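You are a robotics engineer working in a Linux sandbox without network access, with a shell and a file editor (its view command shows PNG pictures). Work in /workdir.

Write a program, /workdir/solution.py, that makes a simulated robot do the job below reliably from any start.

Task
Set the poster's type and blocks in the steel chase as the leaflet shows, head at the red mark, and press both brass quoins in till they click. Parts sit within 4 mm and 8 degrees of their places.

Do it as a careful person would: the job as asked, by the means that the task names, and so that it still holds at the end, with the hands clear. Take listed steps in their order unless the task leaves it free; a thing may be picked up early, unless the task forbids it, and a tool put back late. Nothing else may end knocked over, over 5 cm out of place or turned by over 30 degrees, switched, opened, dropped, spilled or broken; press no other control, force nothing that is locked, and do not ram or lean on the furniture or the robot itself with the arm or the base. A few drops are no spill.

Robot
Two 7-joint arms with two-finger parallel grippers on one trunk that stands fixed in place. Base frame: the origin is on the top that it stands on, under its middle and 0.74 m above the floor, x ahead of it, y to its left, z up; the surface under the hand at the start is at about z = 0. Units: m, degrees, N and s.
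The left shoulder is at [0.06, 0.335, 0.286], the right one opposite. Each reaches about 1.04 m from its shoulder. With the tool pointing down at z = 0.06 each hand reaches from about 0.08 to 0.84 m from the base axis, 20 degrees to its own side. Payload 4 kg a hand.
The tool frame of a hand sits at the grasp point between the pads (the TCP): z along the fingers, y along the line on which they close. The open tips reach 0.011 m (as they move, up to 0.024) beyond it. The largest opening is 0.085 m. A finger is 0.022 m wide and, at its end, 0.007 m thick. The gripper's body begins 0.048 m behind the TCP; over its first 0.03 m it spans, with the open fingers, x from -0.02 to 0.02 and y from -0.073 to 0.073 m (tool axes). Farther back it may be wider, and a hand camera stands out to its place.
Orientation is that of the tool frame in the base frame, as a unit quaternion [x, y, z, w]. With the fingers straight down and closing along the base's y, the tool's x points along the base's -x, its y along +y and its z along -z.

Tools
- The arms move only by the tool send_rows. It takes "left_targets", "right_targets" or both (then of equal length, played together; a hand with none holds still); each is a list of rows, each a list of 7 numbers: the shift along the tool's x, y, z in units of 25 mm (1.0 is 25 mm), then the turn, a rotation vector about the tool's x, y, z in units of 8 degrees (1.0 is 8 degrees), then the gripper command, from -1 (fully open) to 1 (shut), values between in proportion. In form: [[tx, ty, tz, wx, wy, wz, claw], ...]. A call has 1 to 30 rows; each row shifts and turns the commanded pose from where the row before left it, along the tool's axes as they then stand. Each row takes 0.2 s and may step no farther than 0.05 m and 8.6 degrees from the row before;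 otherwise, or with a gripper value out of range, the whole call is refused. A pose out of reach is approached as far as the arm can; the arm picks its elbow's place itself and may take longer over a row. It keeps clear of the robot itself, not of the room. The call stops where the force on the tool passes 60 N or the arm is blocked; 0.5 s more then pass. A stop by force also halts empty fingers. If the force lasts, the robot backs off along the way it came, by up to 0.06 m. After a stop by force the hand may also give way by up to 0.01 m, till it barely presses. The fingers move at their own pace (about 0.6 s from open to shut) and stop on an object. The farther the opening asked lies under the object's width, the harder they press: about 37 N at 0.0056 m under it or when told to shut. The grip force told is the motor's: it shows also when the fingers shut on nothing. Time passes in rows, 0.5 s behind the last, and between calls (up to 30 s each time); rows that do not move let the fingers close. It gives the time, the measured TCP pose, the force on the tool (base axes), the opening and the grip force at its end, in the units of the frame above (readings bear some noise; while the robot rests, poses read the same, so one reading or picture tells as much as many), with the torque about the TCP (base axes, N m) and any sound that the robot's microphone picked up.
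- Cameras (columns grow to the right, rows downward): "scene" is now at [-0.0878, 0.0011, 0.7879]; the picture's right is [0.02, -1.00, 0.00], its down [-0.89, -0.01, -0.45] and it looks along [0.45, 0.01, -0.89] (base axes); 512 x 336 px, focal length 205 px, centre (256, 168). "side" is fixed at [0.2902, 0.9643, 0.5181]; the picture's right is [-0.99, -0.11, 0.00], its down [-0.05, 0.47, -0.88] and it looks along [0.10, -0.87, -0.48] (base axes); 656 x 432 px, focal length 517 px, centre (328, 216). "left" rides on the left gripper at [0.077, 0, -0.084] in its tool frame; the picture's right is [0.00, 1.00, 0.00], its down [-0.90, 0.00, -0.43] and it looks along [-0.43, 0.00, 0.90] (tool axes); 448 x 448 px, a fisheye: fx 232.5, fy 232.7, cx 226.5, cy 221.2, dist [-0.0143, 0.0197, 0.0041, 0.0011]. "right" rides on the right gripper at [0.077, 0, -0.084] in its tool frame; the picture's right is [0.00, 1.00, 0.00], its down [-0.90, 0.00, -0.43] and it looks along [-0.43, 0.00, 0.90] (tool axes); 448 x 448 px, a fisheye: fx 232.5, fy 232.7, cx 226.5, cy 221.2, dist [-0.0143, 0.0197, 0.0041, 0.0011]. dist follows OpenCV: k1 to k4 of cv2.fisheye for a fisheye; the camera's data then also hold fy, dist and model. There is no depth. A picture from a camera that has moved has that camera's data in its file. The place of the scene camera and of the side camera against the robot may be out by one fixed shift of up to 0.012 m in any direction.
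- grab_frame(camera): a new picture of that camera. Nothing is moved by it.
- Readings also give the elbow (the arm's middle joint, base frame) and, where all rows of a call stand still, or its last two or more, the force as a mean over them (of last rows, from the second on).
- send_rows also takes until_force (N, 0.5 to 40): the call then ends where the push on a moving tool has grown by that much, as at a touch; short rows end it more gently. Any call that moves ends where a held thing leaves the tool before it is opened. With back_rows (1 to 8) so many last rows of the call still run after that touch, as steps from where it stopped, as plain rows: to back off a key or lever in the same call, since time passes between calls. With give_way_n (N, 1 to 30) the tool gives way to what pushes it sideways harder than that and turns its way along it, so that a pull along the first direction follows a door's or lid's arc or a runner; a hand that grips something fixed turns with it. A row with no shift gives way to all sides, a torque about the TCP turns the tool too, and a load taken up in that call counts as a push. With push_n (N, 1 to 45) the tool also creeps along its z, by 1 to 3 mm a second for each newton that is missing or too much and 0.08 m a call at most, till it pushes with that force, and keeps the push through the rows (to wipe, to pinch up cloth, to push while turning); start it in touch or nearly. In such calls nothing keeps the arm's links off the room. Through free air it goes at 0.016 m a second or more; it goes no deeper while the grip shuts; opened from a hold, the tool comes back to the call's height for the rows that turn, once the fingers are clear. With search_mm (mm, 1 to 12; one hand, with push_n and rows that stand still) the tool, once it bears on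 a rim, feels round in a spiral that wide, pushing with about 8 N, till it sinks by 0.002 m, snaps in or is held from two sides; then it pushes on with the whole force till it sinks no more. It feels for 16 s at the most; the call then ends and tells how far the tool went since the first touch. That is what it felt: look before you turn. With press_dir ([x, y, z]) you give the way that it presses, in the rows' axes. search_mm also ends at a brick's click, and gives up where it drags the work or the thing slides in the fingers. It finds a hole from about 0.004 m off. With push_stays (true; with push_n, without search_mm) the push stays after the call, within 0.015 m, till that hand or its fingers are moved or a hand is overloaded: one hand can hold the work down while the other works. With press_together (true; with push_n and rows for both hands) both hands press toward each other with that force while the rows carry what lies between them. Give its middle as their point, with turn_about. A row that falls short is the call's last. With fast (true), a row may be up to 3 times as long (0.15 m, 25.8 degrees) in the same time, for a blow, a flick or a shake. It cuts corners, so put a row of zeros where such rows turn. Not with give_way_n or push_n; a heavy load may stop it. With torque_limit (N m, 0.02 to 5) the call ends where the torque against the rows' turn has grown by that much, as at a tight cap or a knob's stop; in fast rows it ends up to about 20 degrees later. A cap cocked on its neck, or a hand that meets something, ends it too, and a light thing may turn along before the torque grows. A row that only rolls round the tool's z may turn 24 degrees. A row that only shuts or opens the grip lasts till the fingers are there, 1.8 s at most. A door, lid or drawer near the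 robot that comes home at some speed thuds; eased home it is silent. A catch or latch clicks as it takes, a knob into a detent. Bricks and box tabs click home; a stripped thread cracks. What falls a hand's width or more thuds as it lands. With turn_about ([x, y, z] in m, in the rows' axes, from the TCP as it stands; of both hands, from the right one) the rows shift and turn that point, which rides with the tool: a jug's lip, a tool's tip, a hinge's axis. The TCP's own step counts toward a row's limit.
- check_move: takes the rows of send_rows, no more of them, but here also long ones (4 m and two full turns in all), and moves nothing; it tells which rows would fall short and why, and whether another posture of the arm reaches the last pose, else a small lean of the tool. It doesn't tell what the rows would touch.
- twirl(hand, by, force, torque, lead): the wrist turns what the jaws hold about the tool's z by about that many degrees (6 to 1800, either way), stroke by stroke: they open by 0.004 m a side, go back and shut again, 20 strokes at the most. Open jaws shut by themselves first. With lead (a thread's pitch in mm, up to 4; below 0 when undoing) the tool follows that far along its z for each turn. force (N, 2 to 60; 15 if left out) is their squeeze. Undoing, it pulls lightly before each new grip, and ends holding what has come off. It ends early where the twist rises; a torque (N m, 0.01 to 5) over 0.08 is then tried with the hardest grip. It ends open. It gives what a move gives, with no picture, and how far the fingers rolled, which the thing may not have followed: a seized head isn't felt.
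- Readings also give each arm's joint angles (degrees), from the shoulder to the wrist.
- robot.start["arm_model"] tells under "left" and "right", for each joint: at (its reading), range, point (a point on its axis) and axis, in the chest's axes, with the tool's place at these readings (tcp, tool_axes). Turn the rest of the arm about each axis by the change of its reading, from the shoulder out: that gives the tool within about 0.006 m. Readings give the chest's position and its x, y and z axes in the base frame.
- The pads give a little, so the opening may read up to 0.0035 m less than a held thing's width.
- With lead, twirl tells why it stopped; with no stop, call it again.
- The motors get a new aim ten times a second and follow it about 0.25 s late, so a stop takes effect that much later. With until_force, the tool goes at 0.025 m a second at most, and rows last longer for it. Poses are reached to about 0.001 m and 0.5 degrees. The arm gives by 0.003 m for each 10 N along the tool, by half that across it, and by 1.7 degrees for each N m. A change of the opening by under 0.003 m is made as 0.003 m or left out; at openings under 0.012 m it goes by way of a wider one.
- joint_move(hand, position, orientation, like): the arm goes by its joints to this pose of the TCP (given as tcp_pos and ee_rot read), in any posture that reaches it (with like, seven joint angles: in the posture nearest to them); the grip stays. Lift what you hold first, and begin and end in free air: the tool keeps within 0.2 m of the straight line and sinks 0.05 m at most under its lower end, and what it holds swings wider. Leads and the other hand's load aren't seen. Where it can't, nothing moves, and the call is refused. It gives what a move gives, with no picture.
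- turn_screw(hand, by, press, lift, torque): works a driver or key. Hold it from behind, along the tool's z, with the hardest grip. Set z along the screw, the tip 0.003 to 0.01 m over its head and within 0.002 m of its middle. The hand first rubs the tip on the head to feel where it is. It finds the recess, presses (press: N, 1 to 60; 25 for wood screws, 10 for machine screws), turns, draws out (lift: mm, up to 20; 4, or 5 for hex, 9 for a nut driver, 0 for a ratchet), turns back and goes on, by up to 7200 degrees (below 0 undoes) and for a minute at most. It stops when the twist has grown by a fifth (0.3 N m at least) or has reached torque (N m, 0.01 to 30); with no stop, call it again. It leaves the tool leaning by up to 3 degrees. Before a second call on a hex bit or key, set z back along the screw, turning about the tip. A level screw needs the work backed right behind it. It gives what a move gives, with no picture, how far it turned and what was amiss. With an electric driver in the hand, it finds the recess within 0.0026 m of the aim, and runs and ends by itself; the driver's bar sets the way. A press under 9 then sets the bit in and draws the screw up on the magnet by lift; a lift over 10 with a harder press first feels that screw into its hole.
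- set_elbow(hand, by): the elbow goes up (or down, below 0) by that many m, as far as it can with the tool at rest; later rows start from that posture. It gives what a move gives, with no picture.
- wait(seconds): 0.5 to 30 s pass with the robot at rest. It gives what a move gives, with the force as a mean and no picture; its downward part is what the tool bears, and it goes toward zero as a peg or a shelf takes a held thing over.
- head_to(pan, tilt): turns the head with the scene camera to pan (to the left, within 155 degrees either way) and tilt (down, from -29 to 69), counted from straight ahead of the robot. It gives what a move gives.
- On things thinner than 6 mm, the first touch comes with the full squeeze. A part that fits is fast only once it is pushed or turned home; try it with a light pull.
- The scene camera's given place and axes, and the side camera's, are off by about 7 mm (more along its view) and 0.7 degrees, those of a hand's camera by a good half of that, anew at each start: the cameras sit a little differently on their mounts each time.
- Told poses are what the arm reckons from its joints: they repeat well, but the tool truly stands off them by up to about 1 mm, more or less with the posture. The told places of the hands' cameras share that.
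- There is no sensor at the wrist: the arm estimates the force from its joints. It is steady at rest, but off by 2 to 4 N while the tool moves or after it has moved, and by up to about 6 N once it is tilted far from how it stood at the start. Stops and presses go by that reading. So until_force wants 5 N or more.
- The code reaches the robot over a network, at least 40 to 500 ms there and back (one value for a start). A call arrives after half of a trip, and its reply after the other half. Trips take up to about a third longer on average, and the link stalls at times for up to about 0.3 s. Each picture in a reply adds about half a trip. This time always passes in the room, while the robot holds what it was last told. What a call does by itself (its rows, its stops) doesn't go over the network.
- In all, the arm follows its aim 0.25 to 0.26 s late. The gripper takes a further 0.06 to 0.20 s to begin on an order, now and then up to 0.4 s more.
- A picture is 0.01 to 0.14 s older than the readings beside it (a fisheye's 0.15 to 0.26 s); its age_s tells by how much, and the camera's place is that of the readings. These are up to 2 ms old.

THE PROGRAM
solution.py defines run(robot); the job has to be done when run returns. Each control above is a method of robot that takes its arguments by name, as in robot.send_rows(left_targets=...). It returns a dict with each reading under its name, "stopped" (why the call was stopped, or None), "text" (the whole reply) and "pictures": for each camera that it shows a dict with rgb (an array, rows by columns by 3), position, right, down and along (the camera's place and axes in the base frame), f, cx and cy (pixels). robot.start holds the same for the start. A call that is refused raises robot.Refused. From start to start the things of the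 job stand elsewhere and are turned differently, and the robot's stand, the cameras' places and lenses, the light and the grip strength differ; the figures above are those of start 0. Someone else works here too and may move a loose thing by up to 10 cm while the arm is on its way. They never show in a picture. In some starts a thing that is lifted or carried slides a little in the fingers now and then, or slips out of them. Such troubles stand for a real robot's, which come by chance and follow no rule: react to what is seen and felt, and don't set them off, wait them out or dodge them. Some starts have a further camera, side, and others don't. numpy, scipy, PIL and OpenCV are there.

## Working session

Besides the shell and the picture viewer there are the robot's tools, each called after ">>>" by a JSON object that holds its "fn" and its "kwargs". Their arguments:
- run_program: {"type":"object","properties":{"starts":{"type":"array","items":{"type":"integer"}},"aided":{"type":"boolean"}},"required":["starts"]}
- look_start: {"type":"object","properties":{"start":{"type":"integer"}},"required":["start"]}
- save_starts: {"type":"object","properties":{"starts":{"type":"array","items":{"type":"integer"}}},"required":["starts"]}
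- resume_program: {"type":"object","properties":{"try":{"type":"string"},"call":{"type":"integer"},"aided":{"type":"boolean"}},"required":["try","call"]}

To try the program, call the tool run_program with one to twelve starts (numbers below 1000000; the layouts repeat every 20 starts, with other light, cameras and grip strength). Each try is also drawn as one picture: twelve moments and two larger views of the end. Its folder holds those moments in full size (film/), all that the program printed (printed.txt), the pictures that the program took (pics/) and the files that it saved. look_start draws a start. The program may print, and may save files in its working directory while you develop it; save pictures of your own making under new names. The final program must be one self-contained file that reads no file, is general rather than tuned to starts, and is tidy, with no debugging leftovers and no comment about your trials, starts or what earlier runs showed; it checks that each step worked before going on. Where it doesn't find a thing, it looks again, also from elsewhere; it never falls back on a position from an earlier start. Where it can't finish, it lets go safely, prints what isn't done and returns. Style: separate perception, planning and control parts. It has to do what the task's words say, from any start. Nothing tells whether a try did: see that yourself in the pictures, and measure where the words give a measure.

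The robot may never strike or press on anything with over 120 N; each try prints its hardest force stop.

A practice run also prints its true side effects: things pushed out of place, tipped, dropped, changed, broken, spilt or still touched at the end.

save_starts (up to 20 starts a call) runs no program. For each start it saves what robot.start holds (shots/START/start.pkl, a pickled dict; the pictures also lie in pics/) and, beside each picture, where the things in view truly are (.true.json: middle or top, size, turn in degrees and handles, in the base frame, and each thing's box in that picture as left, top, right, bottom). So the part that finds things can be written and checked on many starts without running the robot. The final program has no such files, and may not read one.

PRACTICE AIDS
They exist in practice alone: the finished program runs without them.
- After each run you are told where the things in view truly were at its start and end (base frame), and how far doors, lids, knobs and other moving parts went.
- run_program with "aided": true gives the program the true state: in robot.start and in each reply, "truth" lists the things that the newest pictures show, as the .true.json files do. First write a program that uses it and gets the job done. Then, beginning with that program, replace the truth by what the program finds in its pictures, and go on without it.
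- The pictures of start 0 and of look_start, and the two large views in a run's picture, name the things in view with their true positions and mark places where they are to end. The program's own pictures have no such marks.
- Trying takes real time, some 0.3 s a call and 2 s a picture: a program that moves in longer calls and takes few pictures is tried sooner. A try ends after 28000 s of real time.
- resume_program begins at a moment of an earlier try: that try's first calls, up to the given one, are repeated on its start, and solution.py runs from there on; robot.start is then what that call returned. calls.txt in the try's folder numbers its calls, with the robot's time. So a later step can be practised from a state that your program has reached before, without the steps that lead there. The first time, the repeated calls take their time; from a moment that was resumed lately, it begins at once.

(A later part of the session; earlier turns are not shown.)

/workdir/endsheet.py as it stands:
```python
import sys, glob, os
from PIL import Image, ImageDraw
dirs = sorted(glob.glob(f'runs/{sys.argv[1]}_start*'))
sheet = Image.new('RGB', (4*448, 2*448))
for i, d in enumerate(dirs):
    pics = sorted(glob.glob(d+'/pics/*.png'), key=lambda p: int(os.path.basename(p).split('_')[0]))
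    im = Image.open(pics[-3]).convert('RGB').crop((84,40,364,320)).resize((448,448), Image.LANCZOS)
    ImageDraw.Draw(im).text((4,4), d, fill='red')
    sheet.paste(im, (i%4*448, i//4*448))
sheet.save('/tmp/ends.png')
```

View /tmp/ends.png

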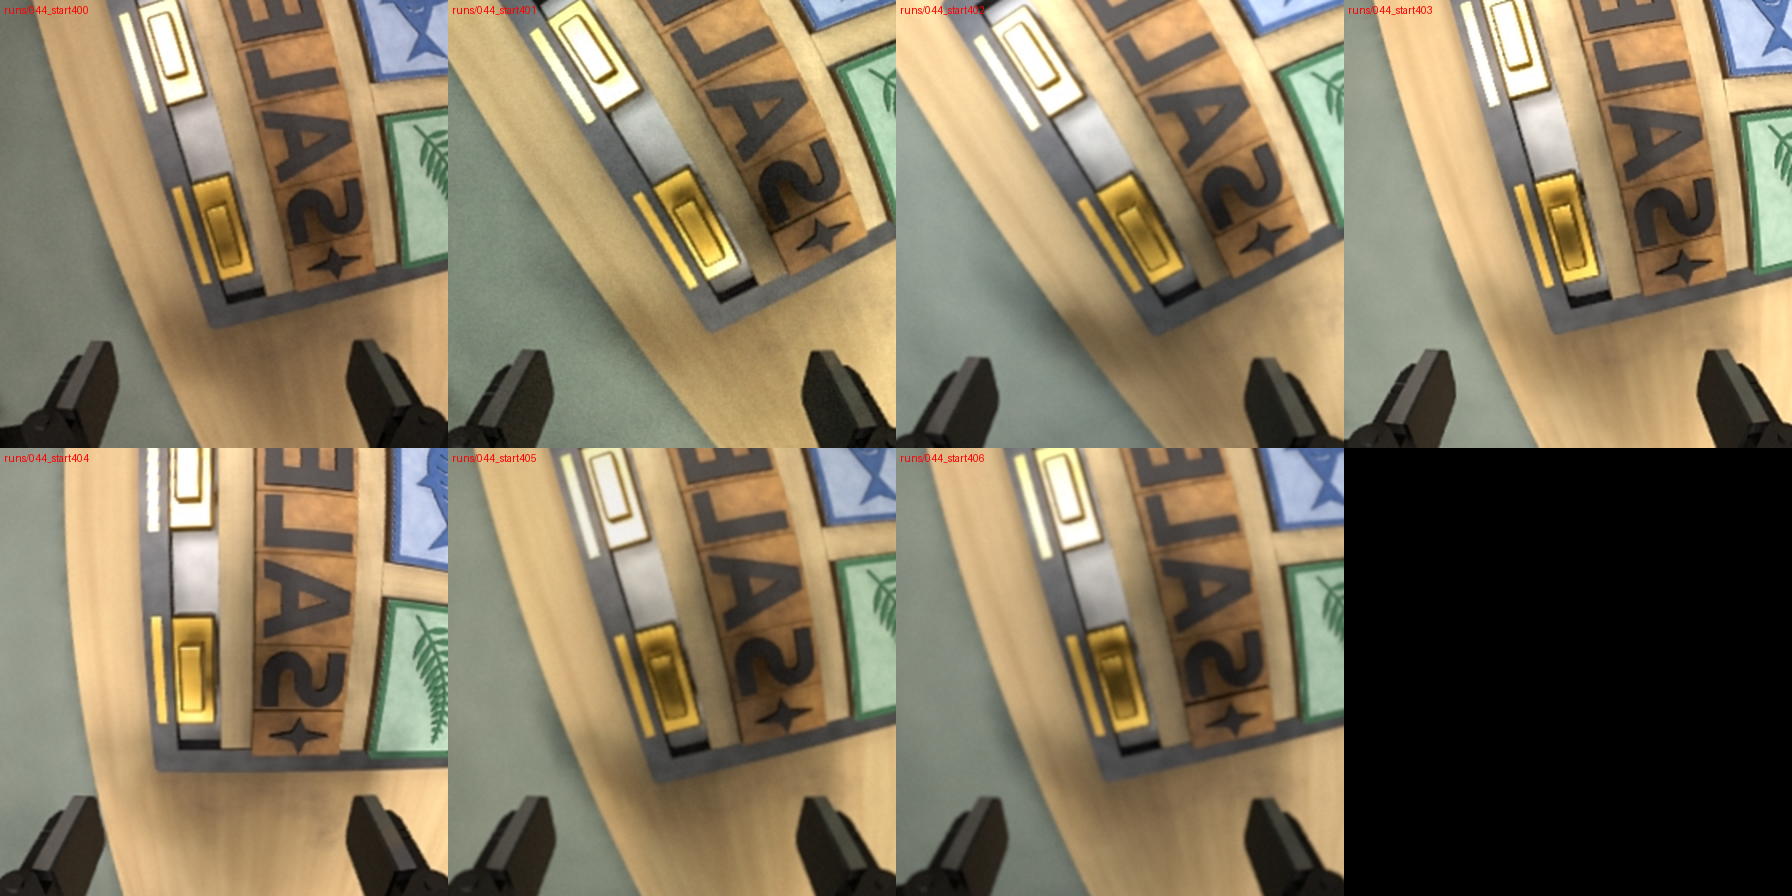

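>>> {"fn": "run_program", "kwargs": {"starts": [407,408,409,410,411,412,413]}}

```text
start 407: the program ran to its end; ended at 891 s after 570 calls; force stops 0; side effects: none; picture: runs/045_start407/film.png
truly, at the start (base frame, m): steel chase middle [0.385, -0.137, 0.014], turned -87.0 degrees; wood letter p middle [0.381, 0.089, 0.018], turned -40.0 degrees; wood letter r middle [0.291, 0.133, 0.018], turned 3.0 degrees; wood letter i middle [0.239, 0.203, 0.018], turned -121.0 degrees; wood letter n middle [0.465, 0.105, 0.018], turned -97.0 degrees; wood letter t middle [0.514, 0.325, 0.017], turned -58.0 degrees; long spacing stick middle [0.48, -0.33, 0.013], turned -89.0 degrees; fern picture block middle [0.289, -0.323, 0.018], turned 178.0 degrees; short spacing stick middle [0.343, -0.551, 0.013], turned -146.0 degrees; fish picture block middle [0.28, -0.405, 0.018], turned -87.0 degrees; long spacing stick middle [0.422, -0.33, 0.013], turned -92.0 degrees; star ornament middle [0.568, 0.203, 0.012], turned 33.0 degrees; wood letter s middle [0.228, 0.023, 0.018], turned 9.0 degrees; wood letter a middle [0.449, 0.039, 0.018], turned -113.0 degrees; wood letter l middle [0.37, 0.03, 0.018], turned -93.0 degrees; wood letter e middle [0.37, 0.18, 0.018], turned -99.0 degrees
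truly, at the end (base frame, m): steel chase middle [0.385, -0.137, 0.014], turned -87.0 degrees; wood letter p middle [0.466, -0.195, 0.022], turned -87.0 degrees; wood letter r middle [0.465, -0.161, 0.022], turned -87.0 degrees; wood letter i middle [0.463, -0.134, 0.022], turned -87.0 degrees; wood letter n middle [0.462, -0.105, 0.022], turned -87.0 degrees; wood letter t middle [0.46, -0.069, 0.022], turned -87.0 degrees; long spacing stick middle [0.436, -0.134, 0.017], turned -87.0 degrees; fern picture block middle [0.405, -0.178, 0.022], turned -87.0 degrees; short spacing stick middle [0.402, -0.135, 0.017], turned -87.0 degrees; fish picture block middle [0.4, -0.091, 0.022], turned -87.0 degrees; long spacing stick middle [0.368, -0.137, 0.017], turned -87.0 degrees; star ornament middle [0.345, -0.207, 0.022], turned -87.0 degrees; wood letter s middle [0.343, -0.182, 0.022], turned 93.0 degrees; wood letter a middle [0.342, -0.149, 0.022], turned -87.0 degrees; wood letter l middle [0.34, -0.119, 0.022], turned -87.0 degrees; wood letter e middle [0.339, -0.093, 0.022], turned -87.0 degrees
The forme is set and both quoins have clicked.

start 408: the program ran to its end; ended at 1105 s after 664 calls; force stops 0; side effects: none; picture: runs/045_start408/film.png
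truly, at the start (base frame, m): steel chase middle [0.37, 0.08, 0.014], turned -90.0 degrees; wood letter p middle [0.37, 0.305, 0.018], turned -84.0 degrees; wood letter r middle [0.204, 0.376, 0.015], turned 25.0 degrees; wood letter i middle [0.275, 0.418, 0.018], turned -23.0 degrees; wood letter n middle [0.465, 0.305, 0.018], turned -97.0 degrees; wood letter t middle [0.564, 0.477, 0.012], turned 20.0 degrees; long spacing stick middle [0.501, -0.104, 0.013], turned 86.0 degrees; fern picture block middle [0.272, -0.074, 0.018], turned 33.0 degrees; short spacing stick middle [0.389, -0.349, 0.013], turned 30.0 degrees; fish picture block middle [0.256, -0.196, 0.018], turned -177.0 degrees; long spacing stick middle [0.422, -0.13, 0.013], turned -92.0 degrees; star ornament middle [0.411, 0.517, 0.018], turned -18.0 degrees; wood letter s middle [0.23, 0.24, 0.018], turned -78.0 degrees; wood letter a middle [0.465, 0.23, 0.018], turned -86.0 degrees; wood letter l middle [0.37, 0.23, 0.018], turned -93.0 degrees; wood letter e middle [0.422, 0.396, 0.018], turned -103.0 degrees
truly, at the end (base frame, m): steel chase middle [0.37, 0.08, 0.014], turned -90.0 degrees; wood letter p middle [0.448, 0.017, 0.022], turned -90.0 degrees; wood letter r middle [0.448, 0.052, 0.022], turned -90.0 degrees; wood letter i middle [0.448, 0.079, 0.022], turned -90.0 degrees; wood letter n middle [0.448, 0.108, 0.022], turned -90.0 degrees; wood letter t middle [0.448, 0.144, 0.022], turned -90.0 degrees; long spacing stick middle [0.299, 0.081, 0.017], turned 90.0 degrees; fern picture block middle [0.387, 0.037, 0.022], turned -90.0 degrees; short spacing stick middle [0.387, 0.081, 0.017], turned 90.0 degrees; fish picture block middle [0.387, 0.125, 0.022], turned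 -90.0 degrees; long spacing stick middle [0.421, 0.081, 0.017], turned -90.0 degrees; star ornament middle [0.326, 0.15, 0.022], turned -90.0 degrees; wood letter s middle [0.326, 0.037, 0.022], turned -90.0 degrees; wood letter a middle [0.326, 0.07, 0.022], turned -90.0 degrees; wood letter l middle [0.326, 0.101, 0.022], turned -90.0 degrees; wood letter e middle [0.326, 0.126, 0.022], turned -90.0 degrees
Trying the letter I again: stopped in row 4 (left hand): the held thing left the tool
Trying the fish block again: stopped in row 6 (left hand): the held thing left the tool
The forme is set and both quoins have clicked.

start 409: the program ran to its end; ended at 940 s after 598 calls; force stops 0; side effects: none; picture: runs/045_start409/film.png
truly, at the start (base frame, m): steel chase middle [0.37, 0.08, 0.014], turned -90.0 degrees; wood letter p middle [0.37, 0.305, 0.018], turned -84.0 degrees; wood letter r middle [0.255, 0.297, 0.018], turned -12.0 degrees; wood letter i middle [0.281, 0.424, 0.018], turned -7.0 degrees; wood letter n middle [0.465, 0.305, 0.018], turned -97.0 degrees; wood letter t middle [0.489, 0.528, 0.016], turned 124.0 degrees; long spacing stick middle [0.508, -0.076, 0.013], turned -91.0 degrees; fern picture block middle [0.235, -0.096, 0.018], turned -161.0 degrees; short spacing stick middle [0.483, -0.245, 0.013], turned -161.0 degrees; fish picture block middle [0.209, -0.254, 0.016], turned -77.0 degrees; long spacing stick middle [0.422, -0.13, 0.013], turned -92.0 degrees; star ornament middle [0.58, 0.442, 0.012], turned -98.0 degrees; wood letter s middle [0.117, 0.205, 0.012], turned 90.0 degrees; wood letter a middle [0.465, 0.23, 0.018], turned -86.0 degrees; wood letter l middle [0.393, 0.218, 0.018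], turned 102.0 degrees; wood letter e middle [0.397, 0.403, 0.018], turned -38.0 degrees
truly, at the end (base frame, m): steel chase middle [0.37, 0.081, 0.014], turned -90.0 degrees; wood letter p middle [0.448, 0.017, 0.022], turned -90.0 degrees; wood letter r middle [0.448, 0.052, 0.022], turned -90.0 degrees; wood letter i middle [0.448, 0.079, 0.022], turned -90.0 degrees; wood letter n middle [0.448, 0.108, 0.022], turned -90.0 degrees; wood letter t middle [0.449, 0.144, 0.022], turned -90.0 degrees; long spacing stick middle [0.299, 0.081, 0.017], turned -90.0 degrees; fern picture block middle [0.387, 0.037, 0.022], turned -90.0 degrees; short spacing stick middle [0.387, 0.081, 0.017], turned -90.0 degrees; fish picture block middle [0.388, 0.125, 0.022], turned -90.0 degrees; long spacing stick middle [0.353, 0.081, 0.017], turned -90.0 degrees; star ornament middle [0.326, 0.013, 0.022], turned -90.0 degrees; wood letter s middle [0.326, 0.038, 0.022], turned 90.0 degrees; wood letter a middle [0.326, 0.07, 0.022], turned -90.0 degrees; wood letter l middle [0.326, 0.101, 0.022], turned -90.0 degrees; wood letter e middle [0.326, 0.126, 0.022], turned -90.0 degrees
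The forme is set and both quoins have clicked.

start 410: the program ran to its end; ended at 892 s after 574 calls; force stops 0; side effects: none; picture: runs/045_start410/film.png
truly, at the start (base frame, m): steel chase middle [0.32, -0.07, 0.014], turned -90.0 degrees; wood letter p middle [0.32, 0.155, 0.018], turned -84.0 degrees; wood letter r middle [0.251, 0.176, 0.018], turned 111.0 degrees; wood letter i middle [0.297, 0.281, 0.018], turned -135.0 degrees; wood letter n middle [0.415, 0.155, 0.018], turned -97.0 degrees; wood letter t middle [0.426, 0.339, 0.018], turned -130.0 degrees; long spacing stick middle [0.43, -0.28, 0.013], turned -89.0 degrees; fern picture block middle [0.202, -0.219, 0.018], turned -115.0 degrees; short spacing stick middle [0.16, -0.396, 0.011], turned -40.0 degrees; fish picture block middle [0.251, -0.363, 0.018], turned -119.0 degrees; long spacing stick middle [0.372, -0.28, 0.013], turned -92.0 degrees; star ornament middle [0.365, 0.298, 0.018], turned -158.0 degrees; wood letter s middle [0.138, 0.088, 0.012], turned 95.0 degrees; wood letter a middle [0.415, 0.08, 0.018], turned -86.0 degrees; wood letter l middle [0.343, 0.093, 0.018], turned -36.0 degrees; wood letter e middle [0.367, 0.233, 0.018], turned -38.0 degrees
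truly, at the end (base frame, m): steel chase middle [0.321, -0.07, 0.014], turned -90.0 degrees; wood letter p middle [0.399, -0.132, 0.022], turned -90.0 degrees; wood letter r middle [0.399, -0.098, 0.022], turned -90.0 degrees; wood letter i middle [0.399, -0.071, 0.022], turned -90.0 degrees; wood letter n middle [0.399, -0.042, 0.022], turned -90.0 degrees; wood letter t middle [0.399, -0.006, 0.022], turned -90.0 degrees; long spacing stick middle [0.372, -0.069, 0.017], turned -90.0 degrees; fern picture block middle [0.338, -0.114, 0.022], turned -90.0 degrees; short spacing stick middle [0.338, -0.069, 0.017], turned 90.0 degrees; fish picture block middle [0.338, -0.025, 0.022], turned -90.0 degrees; long spacing stick middle [0.25, -0.07, 0.017], turned -90.0 degrees; star ornament middle [0.277, -0.138, 0.022], turned -90.0 degrees; wood letter s middle [0.277, -0.113, 0.022], turned 90.0 degrees; wood letter a middle [0.277, -0.08, 0.022], turned -90.0 degrees; wood letter l middle [0.277, -0.05, 0.022], turned -90.0 degrees; wood letter e middle [0.277, -0.024, 0.022], turned -90.0 degrees
The forme is set and both quoins have clicked.

start 411: the program ran to its end; ended at 1045 s after 626 calls; force stops 0; side effects: none; picture: runs/045_start411/film.png
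truly, at the start (base frame, m): steel chase middle [0.37, -0.12, 0.014], turned -90.0 degrees; wood letter p middle [0.387, 0.092, 0.018], turned 49.0 degrees; wood letter r middle [0.32, 0.107, 0.018], turned 64.0 degrees; wood letter i middle [0.351, 0.252, 0.018], turned -43.0 degrees; wood letter n middle [0.485, 0.078, 0.018], turned -173.0 degrees; wood letter t middle [0.487, 0.341, 0.015], turned 137.0 degrees; long spacing stick middle [0.501, -0.34, 0.013], turned 76.0 degrees; fern picture block middle [0.218, -0.278, 0.018], turned 2.0 degrees; short spacing stick middle [0.252, -0.547, 0.013], turned 176.0 degrees; fish picture block middle [0.243, -0.412, 0.018], turned 172.0 degrees; long spacing stick middle [0.422, -0.33, 0.013], turned -92.0 degrees; star ornament middle [0.559, 0.149, 0.012], turned -137.0 degrees; wood letter s middle [0.296, 0.036, 0.018], turned -161.0 degrees; wood letter a middle [0.476, 0.015, 0.018], turned -27.0 degrees; wood letter l middle [0.37, 0.03, 0.018], turned -93.0 degrees; wood letter e middle [0.411, 0.159, 0.018], turned 9.0 degrees
truly, at the end (base frame, m): steel chase middle [0.37, -0.119, 0.014], turned -90.0 degrees; wood letter p middle [0.448, -0.182, 0.022], turned -90.0 degrees; wood letter r middle [0.448, -0.148, 0.022], turned -90.0 degrees; wood letter i middle [0.449, -0.121, 0.022], turned -90.0 degrees; wood letter n middle [0.449, -0.092, 0.022], turned 90.0 degrees; wood letter t middle [0.449, -0.056, 0.022], turned -90.0 degrees; long spacing stick middle [0.422, -0.119, 0.017], turned 90.0 degrees; fern picture block middle [0.387, -0.163, 0.022], turned -90.0 degrees; short spacing stick middle [0.388, -0.118, 0.017], turned -90.0 degrees; fish picture block middle [0.388, -0.075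, 0.022], turned -90.0 degrees; long spacing stick middle [0.354, -0.119, 0.017], turned -90.0 degrees; star ornament middle [0.326, -0.188, 0.022], turned -90.0 degrees; wood letter s middle [0.326, -0.162, 0.022], turned 90.0 degrees; wood letter a middle [0.327, -0.13, 0.022], turned -90.0 degrees; wood letter l middle [0.327, -0.099, 0.022], turned -90.0 degrees; wood letter e middle [0.327, -0.073, 0.022], turned -90.0 degrees
Trying the fern block again: stopped in row 5 (left hand): the held thing left the tool
Trying the quoin again: stopped in row 7 (left hand): the held thing left the tool
The forme is set and both quoins have clicked.

start 412: the program ran to its end; ended at 1191 s after 710 calls; force stops 0; side effects: none; picture: runs/045_start412/film.png
truly, at the start (base frame, m): steel chase middle [0.32, -0.07, 0.014], turned -90.0 degrees; wood letter p middle [0.358, 0.144, 0.018], turned 169.0 degrees; wood letter r middle [0.259, 0.146, 0.018], turned -157.0 degrees; wood letter i middle [0.186, 0.243, 0.018], turned 107.0 degrees; wood letter n middle [0.415, 0.155, 0.018], turned -97.0 degrees; wood letter t middle [0.465, 0.314, 0.018], turned 148.0 degrees; long spacing stick middle [0.43, -0.28, 0.013], turned -89.0 degrees; fern picture block middle [0.18, -0.222, 0.018], turned 90.0 degrees; short spacing stick middle [0.313, -0.384, 0.013], turned 98.0 degrees; fish picture block middle [0.199, -0.428, 0.018], turned -127.0 degrees; long spacing stick middle [0.372, -0.28, 0.013], turned -92.0 degrees; star ornament middle [0.326, 0.301, 0.018], turned -101.0 degrees; wood letter s middle [0.093, 0.08, 0.012], turned -113.0 degrees; wood letter a middle [0.397, 0.062, 0.018], turned 179.0 degrees; wood letter l middle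 [0.32, 0.08, 0.018], turned -93.0 degrees; wood letter e middle [0.359, 0.225, 0.018], turned 171.0 degrees
truly, at the end (base frame, m): steel chase middle [0.321, -0.069, 0.014], turned -90.0 degrees; wood letter p middle [0.399, -0.131, 0.022], turned -90.0 degrees; wood letter r middle [0.399, -0.098, 0.022], turned -90.0 degrees; wood letter i middle [0.399, -0.071, 0.022], turned -90.0 degrees; wood letter n middle [0.399, -0.042, 0.022], turned -90.0 degrees; wood letter t middle [0.399, -0.006, 0.022], turned -90.0 degrees; long spacing stick middle [0.372, -0.069, 0.017], turned -90.0 degrees; fern picture block middle [0.338, -0.112, 0.022], turned -90.0 degrees; short spacing stick middle [0.338, -0.068, 0.017], turned 90.0 degrees; fish picture block middle [0.338, -0.025, 0.022], turned -90.0 degrees; long spacing stick middle [0.25, -0.069, 0.017], turned -90.0 degrees; star ornament middle [0.277, 0.001, 0.022], turned -90.0 degrees; wood letter s middle [0.277, -0.112, 0.022], turned -90.0 degrees; wood letter a middle [0.277, -0.08, 0.022], turned -90.0 degrees; wood letter l middle [0.277, -0.049, 0.022], turned -90.0 degrees; wood letter e middle [0.277, -0.023, 0.022], turned -90.0 degrees
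Trying the long stick again: stopped in row 6 (right hand): the held thing left the tool
Trying the fish block again: stopped in row 4 (right hand): the held thing left the tool
Trying the quoin again: the grip is not as wide as the part
The forme is set and both quoins have clicked.

start 413: the program ran to its end; ended at 907 s after 593 calls; force stops 0; side effects: none; picture: runs/045_start413/film.png
truly, at the start (base frame, m): steel chase middle [0.37, 0.03, 0.014], turned -90.0 degrees; wood letter p middle [0.37, 0.255, 0.018], turned -84.0 degrees; wood letter r middle [0.207, 0.201, 0.016], turned -41.0 degrees; wood letter i middle [0.293, 0.364, 0.018], turned -169.0 degrees; wood letter n middle [0.465, 0.255, 0.018], turned -97.0 degrees; wood letter t middle [0.443, 0.386, 0.018], turned 93.0 degrees; long spacing stick middle [0.491, -0.156, 0.013], turned 68.0 degrees; fern picture block middle [0.231, -0.158, 0.018], turned -134.0 degrees; short spacing stick middle [0.289, -0.403, 0.013], turned 19.0 degrees; fish picture block middle [0.222, -0.256, 0.018], turned 10.0 degrees; long spacing stick middle [0.422, -0.18, 0.013], turned -92.0 degrees; star ornament middle [0.539, 0.346, 0.012], turned -7.0 degrees; wood letter s middle [0.297, 0.165, 0.018], turned -166.0 degrees; wood letter a middle [0.465, 0.18, 0.018], turned -86.0 degrees; wood letter l middle [0.37, 0.18, 0.018], turned -93.0 degrees; wood letter e middle [0.37, 0.33, 0.018], turned -99.0 degrees
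truly, at the end (base frame, m): steel chase middle [0.371, 0.03, 0.014], turned -90.0 degrees; wood letter p middle [0.449, -0.032, 0.022], turned -90.0 degrees; wood letter r middle [0.449, 0.002, 0.022], turned -90.0 degrees; wood letter i middle [0.449, 0.029, 0.022], turned 90.0 degrees; wood letter n middle [0.449, 0.058, 0.022], turned -90.0 degrees; wood letter t middle [0.449, 0.094, 0.022], turned -90.0 degrees; long spacing stick middle [0.422, 0.03, 0.017], turned 90.0 degrees; fern picture block middle [0.388, -0.013, 0.022], turned -90.0 degrees; short spacing stick middle [0.388, 0.031, 0.017], turned 90.0 degrees; fish picture block middle [0.388, 0.074, 0.022], turned -90.0 degrees; long spacing stick middle [0.3, 0.03, 0.017], turned -90.0 degrees; star ornament middle [0.327, 0.1, 0.022], turned -90.0 degrees; wood letter s middle [0.327, -0.013, 0.022], turned -90.0 degrees; wood letter a middle [0.327, 0.02, 0.022], turned -90.0 degrees; wood letter l middle [0.327, 0.051, 0.022], turned -90.0 degrees; wood letter e middle [0.327, 0.076, 0.022], turned -90.0 degrees
The forme is set and both quoins have clicked.
```

```bash
cd /workdir && python3 endsheet.py 045; ls runs/045_start412 runs/045_start412/film | head -40
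```

```text
runs/045_start412:
calls.txt
film
film.png
pics
printed.txt
solution.py

runs/045_start412/film:
00_0s.png
01_48s.png
02_85s.png
03_130s.png
04_207s.png
05_288s.png
06_401s.png
07_554s.png
08_764s.png
09_892s.png
10_1047s.png
11_1191s.png
```

View /tmp/ends.png

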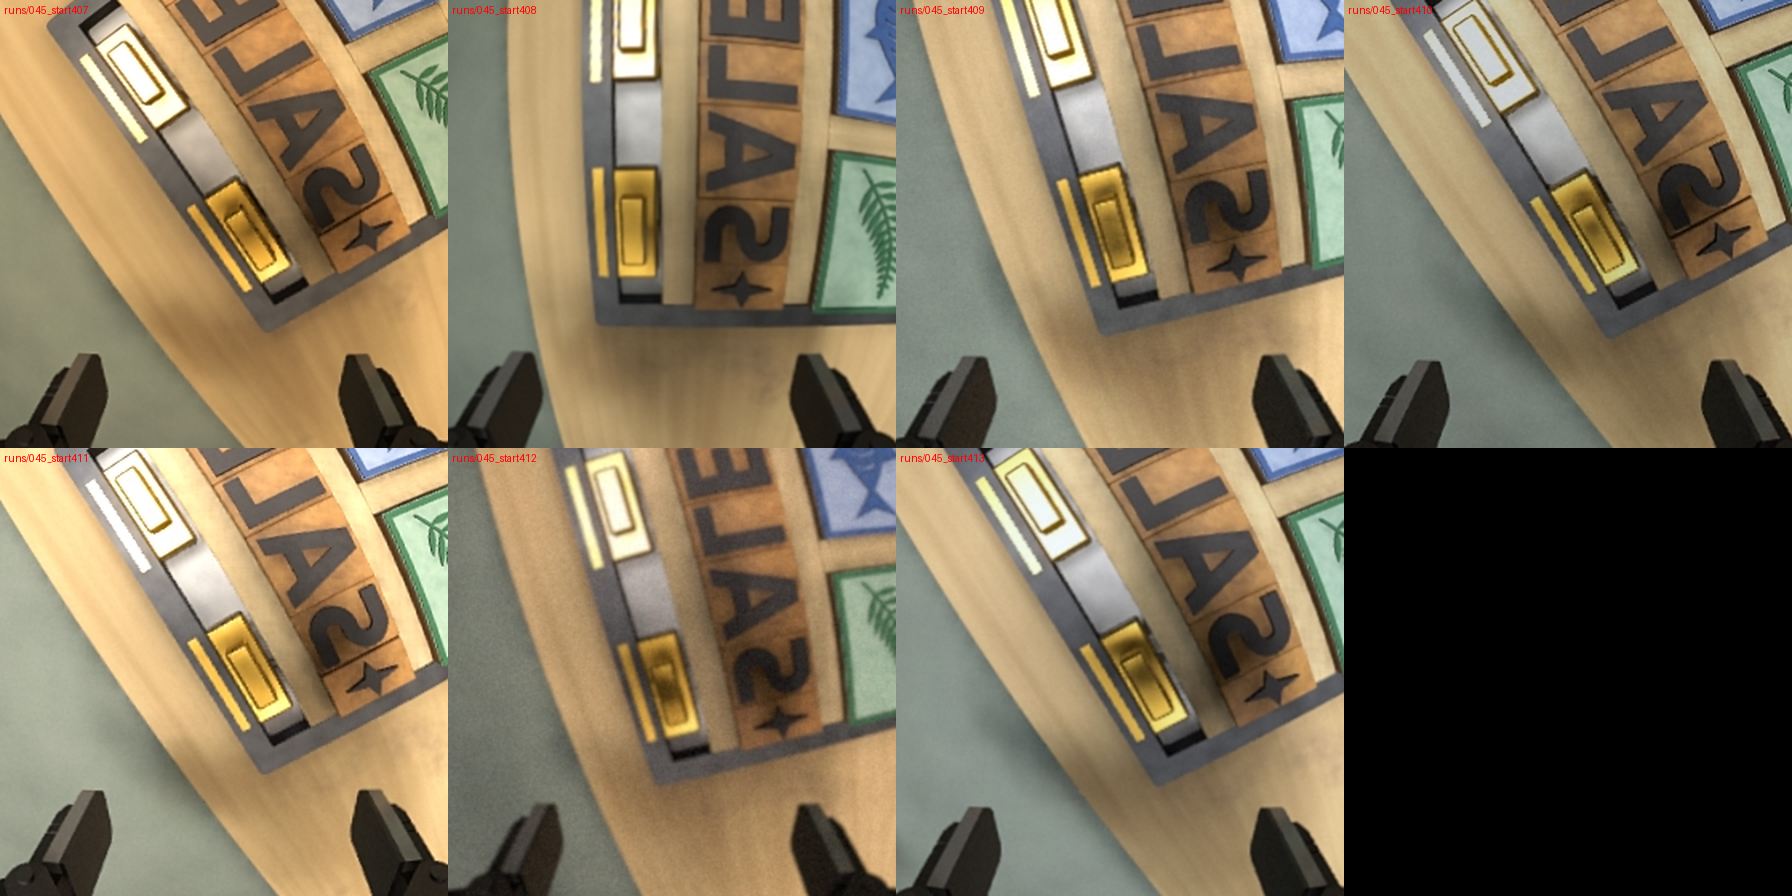

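View /workdir/runs/045_start412/film.png

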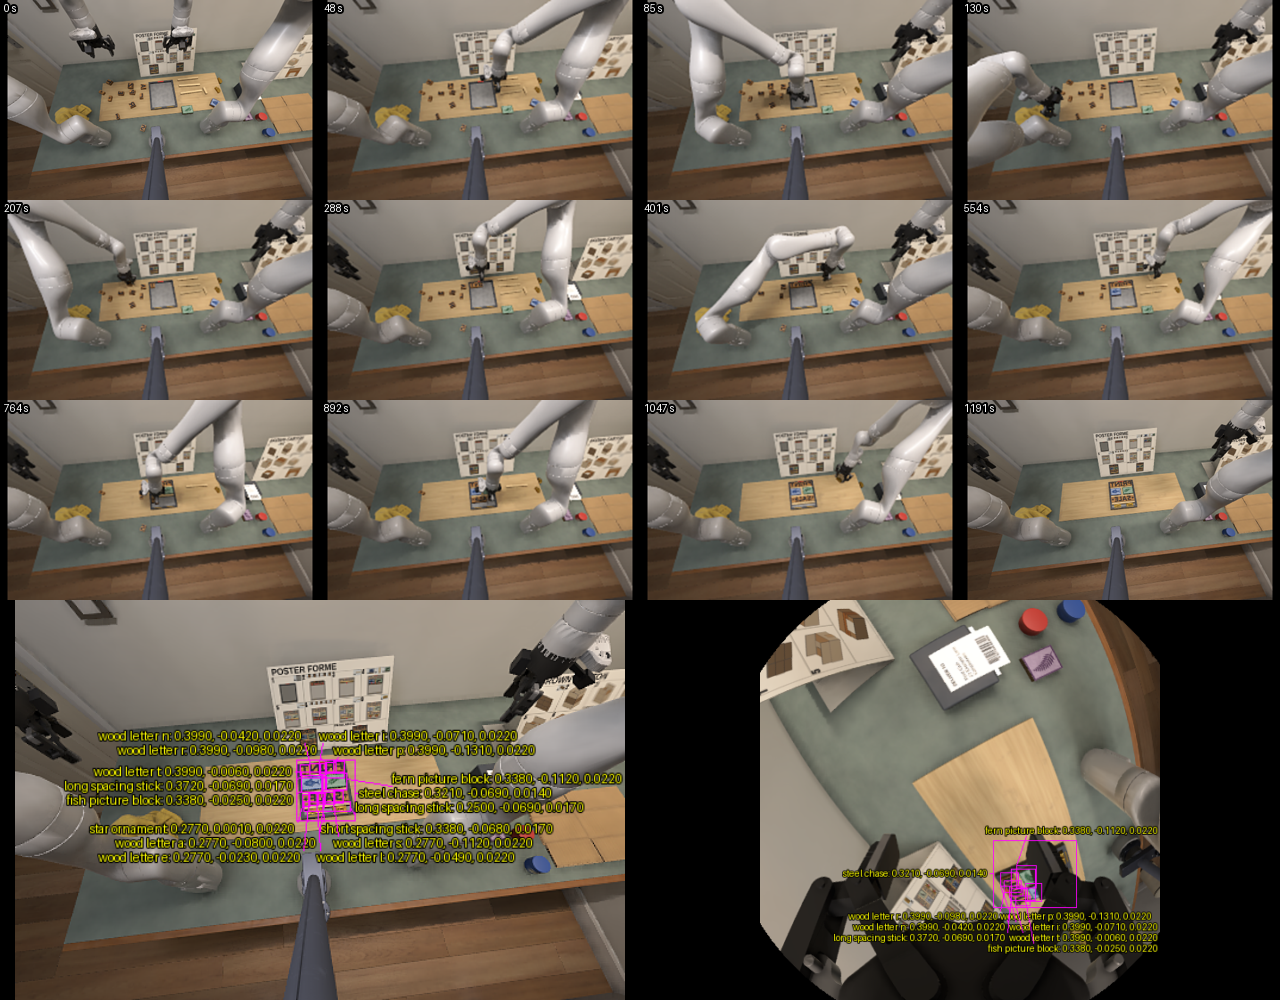

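>>> {"fn": "run_program", "kwargs": {"starts": [414,415,416,417,418,419]}}

```text
start 414: the program ran to its end; ended at 1131 s after 658 calls; force stops 0; side effects: none; picture: runs/046_start414/film.png
truly, at the start (base frame, m): steel chase middle [0.32, 0.03, 0.014], turned -90.0 degrees; wood letter p middle [0.37, 0.242, 0.018], turned 5.0 degrees; wood letter r middle [0.259, 0.237, 0.018], turned -50.0 degrees; wood letter i middle [0.186, 0.384, 0.018], turned -9.0 degrees; wood letter n middle [0.446, 0.242, 0.018], turned -179.0 degrees; wood letter t middle [0.446, 0.474, 0.017], turned -32.0 degrees; long spacing stick middle [0.43, -0.18, 0.013], turned -89.0 degrees; fern picture block middle [0.247, -0.164, 0.018], turned -162.0 degrees; short spacing stick middle [0.298, -0.426, 0.011], turned -5.0 degrees; fish picture block middle [0.217, -0.283, 0.018], turned -2.0 degrees; long spacing stick middle [0.372, -0.18, 0.013], turned -92.0 degrees; star ornament middle [0.515, 0.456, 0.012], turned -29.0 degrees; wood letter s middle [0.073, 0.182, 0.012], turned -29.0 degrees; wood letter a middle [0.415, 0.18, 0.018], turned -86.0 degrees; wood letter l middle [0.315, 0.16, 0.018], turned 150.0 degrees; wood letter e middle [0.339, 0.366, 0.018], turned -76.0 degrees
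truly, at the end (base frame, m): steel chase middle [0.32, 0.03, 0.014], turned -90.0 degrees; wood letter p middle [0.399, -0.032, 0.022], turned -90.0 degrees; wood letter r middle [0.399, 0.002, 0.022], turned -90.0 degrees; wood letter i middle [0.399, 0.029, 0.022], turned 90.0 degrees; wood letter n middle [0.399, 0.058, 0.022], turned 90.0 degrees; wood letter t middle [0.399, 0.094, 0.022], turned -90.0 degrees; long spacing stick middle [0.372, 0.03, 0.017], turned -90.0 degrees; fern picture block middle [0.337, -0.013, 0.022], turned -90.0 degrees; short spacing stick middle [0.338, 0.031, 0.017], turned -90.0 degrees; fish picture block middle [0.338, 0.075, 0.022], turned -90.0 degrees; long spacing stick middle [0.25, 0.03, 0.017], turned -90.0 degrees; star ornament middle [0.277, 0.1, 0.022], turned -90.0 degrees; wood letter s middle [0.276, -0.013, 0.022], turned -90.0 degrees; wood letter a middle [0.276, 0.02, 0.022], turned -90.0 degrees; wood letter l middle [0.277, 0.05, 0.022], turned -90.0 degrees; wood letter e middle [0.277, 0.076, 0.022], turned -90.0 degrees
Trying the letter I again: stopped in row 6 (left hand): the held thing left the tool
Trying the quoin again: stopped in row 7 (right hand): the held thing left the tool
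The forme is set and both quoins have clicked.

start 415: the program ran to its end; ended at 1118 s after 665 calls; force stops 0; side effects: none; picture: runs/046_start415/film.png
truly, at the start (base frame, m): steel chase middle [0.37, 0.03, 0.014], turned -90.0 degrees; wood letter p middle [0.37, 0.255, 0.018], turned -84.0 degrees; wood letter r middle [0.093, 0.182, 0.012], turned -128.0 degrees; wood letter i middle [0.225, 0.406, 0.018], turned -28.0 degrees; wood letter n middle [0.465, 0.255, 0.018], turned -97.0 degrees; wood letter t middle [0.432, 0.479, 0.016], turned -156.0 degrees; long spacing stick middle [0.507, -0.17, 0.013], turned 78.0 degrees; fern picture block middle [0.23, -0.136, 0.018], turned 129.0 degrees; short spacing stick middle [0.274, -0.412, 0.013], turned 16.0 degrees; fish picture block middle [0.229, -0.231, 0.018], turned 162.0 degrees; long spacing stick middle [0.422, -0.18, 0.013], turned -92.0 degrees; star ornament middle [0.545, 0.439, 0.011], turned -12.0 degrees; wood letter s middle [0.21, 0.196, 0.015], turned -170.0 degrees; wood letter a middle [0.428, 0.201, 0.018], turned 94.0 degrees; wood letter l middle [0.37, 0.18, 0.018], turned -93.0 degrees; wood letter e middle [0.407, 0.349, 0.018], turned 168.0 degrees
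truly, at the end (base frame, m): steel chase middle [0.37, 0.03, 0.014], turned -90.0 degrees; wood letter p middle [0.449, -0.032, 0.022], turned -90.0 degrees; wood letter r middle [0.449, 0.002, 0.022], turned -90.0 degrees; wood letter i middle [0.449, 0.029, 0.022], turned -90.0 degrees; wood letter n middle [0.449, 0.058, 0.022], turned -90.0 degrees; wood letter t middle [0.449, 0.094, 0.022], turned -90.0 degrees; long spacing stick middle [0.422, 0.03, 0.017], turned 90.0 degrees; fern picture block middle [0.388, -0.012, 0.022], turned -90.0 degrees; short spacing stick middle [0.388, 0.031, 0.017], turned -90.0 degrees; fish picture block middle [0.388, 0.074, 0.022], turned -90.0 degrees; long spacing stick middle [0.299, 0.03, 0.017], turned -90.0 degrees; star ornament middle [0.327, -0.038, 0.022], turned 90.0 degrees; wood letter s middle [0.327, -0.013, 0.022], turned 90.0 degrees; wood letter a middle [0.327, 0.019, 0.022], turned -90.0 degrees; wood letter l middle [0.327, 0.05, 0.022], turned -90.0 degrees; wood letter e middle [0.326, 0.076, 0.022], turned -90.0 degrees
Trying the letter R again: stopped in row 11 (left hand): the held thing left the tool
The forme is set and both quoins have clicked.

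start 416: the program ran to its end; ended at 966 s after 596 calls; force stops 0; side effects: none; picture: runs/046_start416/film.png
truly, at the start (base frame, m): steel chase middle [0.37, -0.02, 0.014], turned -90.0 degrees; wood letter p middle [0.37, 0.205, 0.018], turned -84.0 degrees; wood letter r middle [0.172, 0.224, 0.012], turned -171.0 degrees; wood letter i middle [0.204, 0.308, 0.01], turned -175.0 degrees; wood letter n middle [0.431, 0.203, 0.018], turned -30.0 degrees; wood letter t middle [0.487, 0.338, 0.018], turned 126.0 degrees; long spacing stick middle [0.511, -0.165, 0.013], turned 88.0 degrees; fern picture block middle [0.24, -0.216, 0.018], turned -18.0 degrees; short spacing stick middle [0.383, -0.388, 0.013], turned -113.0 degrees; fish picture block middle [0.296, -0.348, 0.018], turned -38.0 degrees; long spacing stick middle [0.422, -0.23, 0.013], turned -92.0 degrees; star ornament middle [0.407, 0.339, 0.018], turned -125.0 degrees; wood letter s middle [0.166, 0.155, 0.012], turned -54.0 degrees; wood letter a middle [0.465, 0.13, 0.018], turned -86.0 degrees; wood letter l middle [0.387, 0.116, 0.018], turned -42.0 degrees; wood letter e middle [0.37, 0.28, 0.018], turned -99.0 degrees
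truly, at the end (base frame, m): steel chase middle [0.37, -0.019, 0.014], turned -90.0 degrees; wood letter p middle [0.449, -0.082, 0.022], turned -90.0 degrees; wood letter r middle [0.449, -0.048, 0.022], turned -90.0 degrees; wood letter i middle [0.449, -0.021, 0.022], turned 90.0 degrees; wood letter n middle [0.449, 0.008, 0.022], turned -90.0 degrees; wood letter t middle [0.449, 0.044, 0.022], turned -90.0 degrees; long spacing stick middle [0.422, -0.019, 0.017], turned 90.0 degrees; fern picture block middle [0.388, -0.063, 0.022], turned -90.0 degrees; short spacing stick middle [0.388, -0.019, 0.017], turned 90.0 degrees; fish picture block middle [0.388, 0.025, 0.022], turned -90.0 degrees; long spacing stick middle [0.299, -0.02, 0.017], turned -90.0 degrees; star ornament middle [0.326, -0.087, 0.022], turned 89.0 degrees; wood letter s middle [0.326, -0.062, 0.022], turned -91.0 degrees; wood letter a middle [0.327, -0.03, 0.022], turned -90.0 degrees; wood letter l middle [0.326, 0.001, 0.022], turned -90.0 degrees; wood letter e middle [0.327, 0.027, 0.022], turned -90.0 degrees
The forme is set and both quoins have clicked.

start 417: the program ran to its end; ended at 1094 s after 606 calls; force stops 0; side effects: none; picture: runs/046_start417/film.png
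truly, at the start (base frame, m): steel chase middle [0.37, -0.02, 0.014], turned -90.0 degrees; wood letter p middle [0.405, 0.19, 0.018], turned 65.0 degrees; wood letter r middle [0.254, 0.232, 0.018], turned -15.0 degrees; wood letter i middle [0.211, 0.316, 0.016], turned 88.0 degrees; wood letter n middle [0.492, 0.205, 0.018], turned -95.0 degrees; wood letter t middle [0.429, 0.428, 0.016], turned -160.0 degrees; long spacing stick middle [0.48, -0.23, 0.013], turned -89.0 degrees; fern picture block middle [0.28, -0.19, 0.018], turned -87.0 degrees; short spacing stick middle [0.243, -0.395, 0.013], turned -28.0 degrees; fish picture block middle [0.236, -0.292, 0.018], turned -18.0 degrees; long spacing stick middle [0.422, -0.23, 0.013], turned -92.0 degrees; star ornament middle [0.495, 0.36, 0.018], turned 47.0 degrees; wood letter s middle [0.251, 0.163, 0.018], turned -42.0 degrees; wood letter a middle [0.465, 0.13, 0.018], turned -86.0 degrees; wood letter l middle [0.395, 0.103, 0.018], turned -101.0 degrees; wood letter e middle [0.401, 0.297, 0.018], turned 76.0 degrees
truly, at the end (base frame, m): steel chase middle [0.37, -0.02, 0.014], turned -90.0 degrees; wood letter p middle [0.449, -0.083, 0.022], turned -90.0 degrees; wood letter r middle [0.449, -0.048, 0.022], turned -90.0 degrees; wood letter i middle [0.449, -0.021, 0.022], turned 90.0 degrees; wood letter n middle [0.449, 0.008, 0.022], turned -90.0 degrees; wood letter t middle [0.449, 0.044, 0.022], turned -90.0 degrees; long spacing stick middle [0.299, -0.019, 0.017], turned -90.0 degrees; fern picture block middle [0.388, -0.063, 0.022], turned -90.0 degrees; short spacing stick middle [0.388, -0.019, 0.017], turned 90.0 degrees; fish picture block middle [0.388, 0.025, 0.022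], turned -90.0 degrees; long spacing stick middle [0.354, -0.02, 0.017], turned -90.0 degrees; star ornament middle [0.326, -0.088, 0.022], turned -90.0 degrees; wood letter s middle [0.326, -0.063, 0.022], turned -90.0 degrees; wood letter a middle [0.327, -0.03, 0.022], turned -90.0 degrees; wood letter l middle [0.326, 0.0, 0.022], turned -90.0 degrees; wood letter e middle [0.326, 0.026, 0.022], turned -90.0 degrees
The forme is set and both quoins have clicked.

start 418: the program ran to its end; ended at 944 s after 624 calls; force stops 0; side effects: none; picture: runs/046_start418/film.png
truly, at the start (base frame, m): steel chase middle [0.37, -0.12, 0.014], turned -90.0 degrees; wood letter p middle [0.405, 0.085, 0.018], turned 41.0 degrees; wood letter r middle [0.122, 0.021, 0.012], turned 164.0 degrees; wood letter i middle [0.271, 0.236, 0.018], turned 151.0 degrees; wood letter n middle [0.465, 0.105, 0.018], turned -97.0 degrees; wood letter t middle [0.467, 0.298, 0.018], turned 110.0 degrees; long spacing stick middle [0.48, -0.33, 0.013], turned -89.0 degrees; fern picture block middle [0.235, -0.28, 0.018], turned 104.0 degrees; short spacing stick middle [0.508, -0.563, 0.012], turned 126.0 degrees; fish picture block middle [0.294, -0.417, 0.018], turned -101.0 degrees; long spacing stick middle [0.425, -0.342, 0.013], turned 82.0 degrees; star ornament middle [0.392, 0.331, 0.016], turned 21.0 degrees; wood letter s middle [0.275, 0.03, 0.018], turned -83.0 degrees; wood letter a middle [0.482, 0.034, 0.018], turned -59.0 degrees; wood letter l middle [0.37, 0.03, 0.018], turned -93.0 degrees; wood letter e middle [0.37, 0.18, 0.018], turned -99.0 degrees
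truly, at the end (base frame, m): steel chase middle [0.37, -0.119, 0.014], turned -90.0 degrees; wood letter p middle [0.449, -0.183, 0.022], turned -90.0 degrees; wood letter r middle [0.449, -0.148, 0.022], turned -90.0 degrees; wood letter i middle [0.449, -0.121, 0.022], turned 90.0 degrees; wood letter n middle [0.449, -0.092, 0.022], turned -90.0 degrees; wood letter t middle [0.449, -0.056, 0.022], turned -90.0 degrees; long spacing stick middle [0.422, -0.119, 0.017], turned -90.0 degrees; fern picture block middle [0.388, -0.162, 0.022], turned -90.0 degrees; short spacing stick middle [0.388, -0.118, 0.017], turned -90.0 degrees; fish picture block middle [0.388, -0.075, 0.022], turned -90.0 degrees; long spacing stick middle [0.354, -0.119, 0.017], turned 90.0 degrees; star ornament middle [0.327, -0.187, 0.022], turned -90.0 degrees; wood letter s middle [0.327, -0.162, 0.022], turned -90.0 degrees; wood letter a middle [0.326, -0.13, 0.022], turned -90.0 degrees; wood letter l middle [0.326, -0.099, 0.022], turned -90.0 degrees; wood letter e middle [0.327, -0.073, 0.022], turned -90.0 degrees
The forme is set and both quoins have clicked.

start 419: the program ran to its end; ended at 971 s after 648 calls; force stops 0; side effects: none; picture: runs/046_start419/film.png
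truly, at the start (base frame, m): steel chase middle [0.37, 0.03, 0.014], turned -90.0 degrees; wood letter p middle [0.392, 0.24, 0.018], turned 13.0 degrees; wood letter r middle [0.309, 0.263, 0.018], turned -30.0 degrees; wood letter i middle [0.067, 0.212, 0.012], turned 151.0 degrees; wood letter n middle [0.465, 0.255, 0.018], turned -97.0 degrees; wood letter t middle [0.468, 0.46, 0.018], turned 39.0 degrees; long spacing stick middle [0.48, -0.18, 0.013], turned -89.0 degrees; fern picture block middle [0.289, -0.124, 0.018], turned -57.0 degrees; short spacing stick middle [0.211, -0.34, 0.011], turned -57.0 degrees; fish picture block middle [0.222, -0.253, 0.018], turned 98.0 degrees; long spacing stick middle [0.422, -0.18, 0.013], turned -92.0 degrees; star ornament middle [0.455, 0.353, 0.018], turned -57.0 degrees; wood letter s middle [0.297, 0.199, 0.018], turned -110.0 degrees; wood letter a middle [0.475, 0.183, 0.018], turned -71.0 degrees; wood letter l middle [0.388, 0.178, 0.018], turned 156.0 degrees; wood letter e middle [0.393, 0.369, 0.018], turned 26.0 degrees
truly, at the end (base frame, m): steel chase middle [0.37, 0.03, 0.014], turned -90.0 degrees; wood letter p middle [0.448, -0.033, 0.022], turned -90.0 degrees; wood letter r middle [0.448, 0.002, 0.022], turned -90.0 degrees; wood letter i middle [0.448, 0.029, 0.022], turned -90.0 degrees; wood letter n middle [0.448, 0.058, 0.022], turned -90.0 degrees; wood letter t middle [0.448, 0.094, 0.022], turned -90.0 degrees; long spacing stick middle [0.299, 0.03, 0.017], turned -90.0 degrees; fern picture block middle [0.387, -0.014, 0.022], turned -90.0 degrees; short spacing stick middle [0.387, 0.031, 0.017], turned -90.0 degrees; fish picture block middle [0.387, 0.074, 0.022],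 turned -90.0 degrees; long spacing stick middle [0.353, 0.031, 0.017], turned -90.0 degrees; star ornament middle [0.326, 0.1, 0.022], turned -90.0 degrees; wood letter s middle [0.326, -0.013, 0.022], turned -90.0 degrees; wood letter a middle [0.326, 0.02, 0.022], turned -90.0 degrees; wood letter l middle [0.326, 0.05, 0.022], turned -90.0 degrees; wood letter e middle [0.326, 0.076, 0.022], turned -90.0 degrees
Trying the letter L again: stopped in row 7 (right hand): the held thing left the tool
The forme is set and both quoins have clicked.
```

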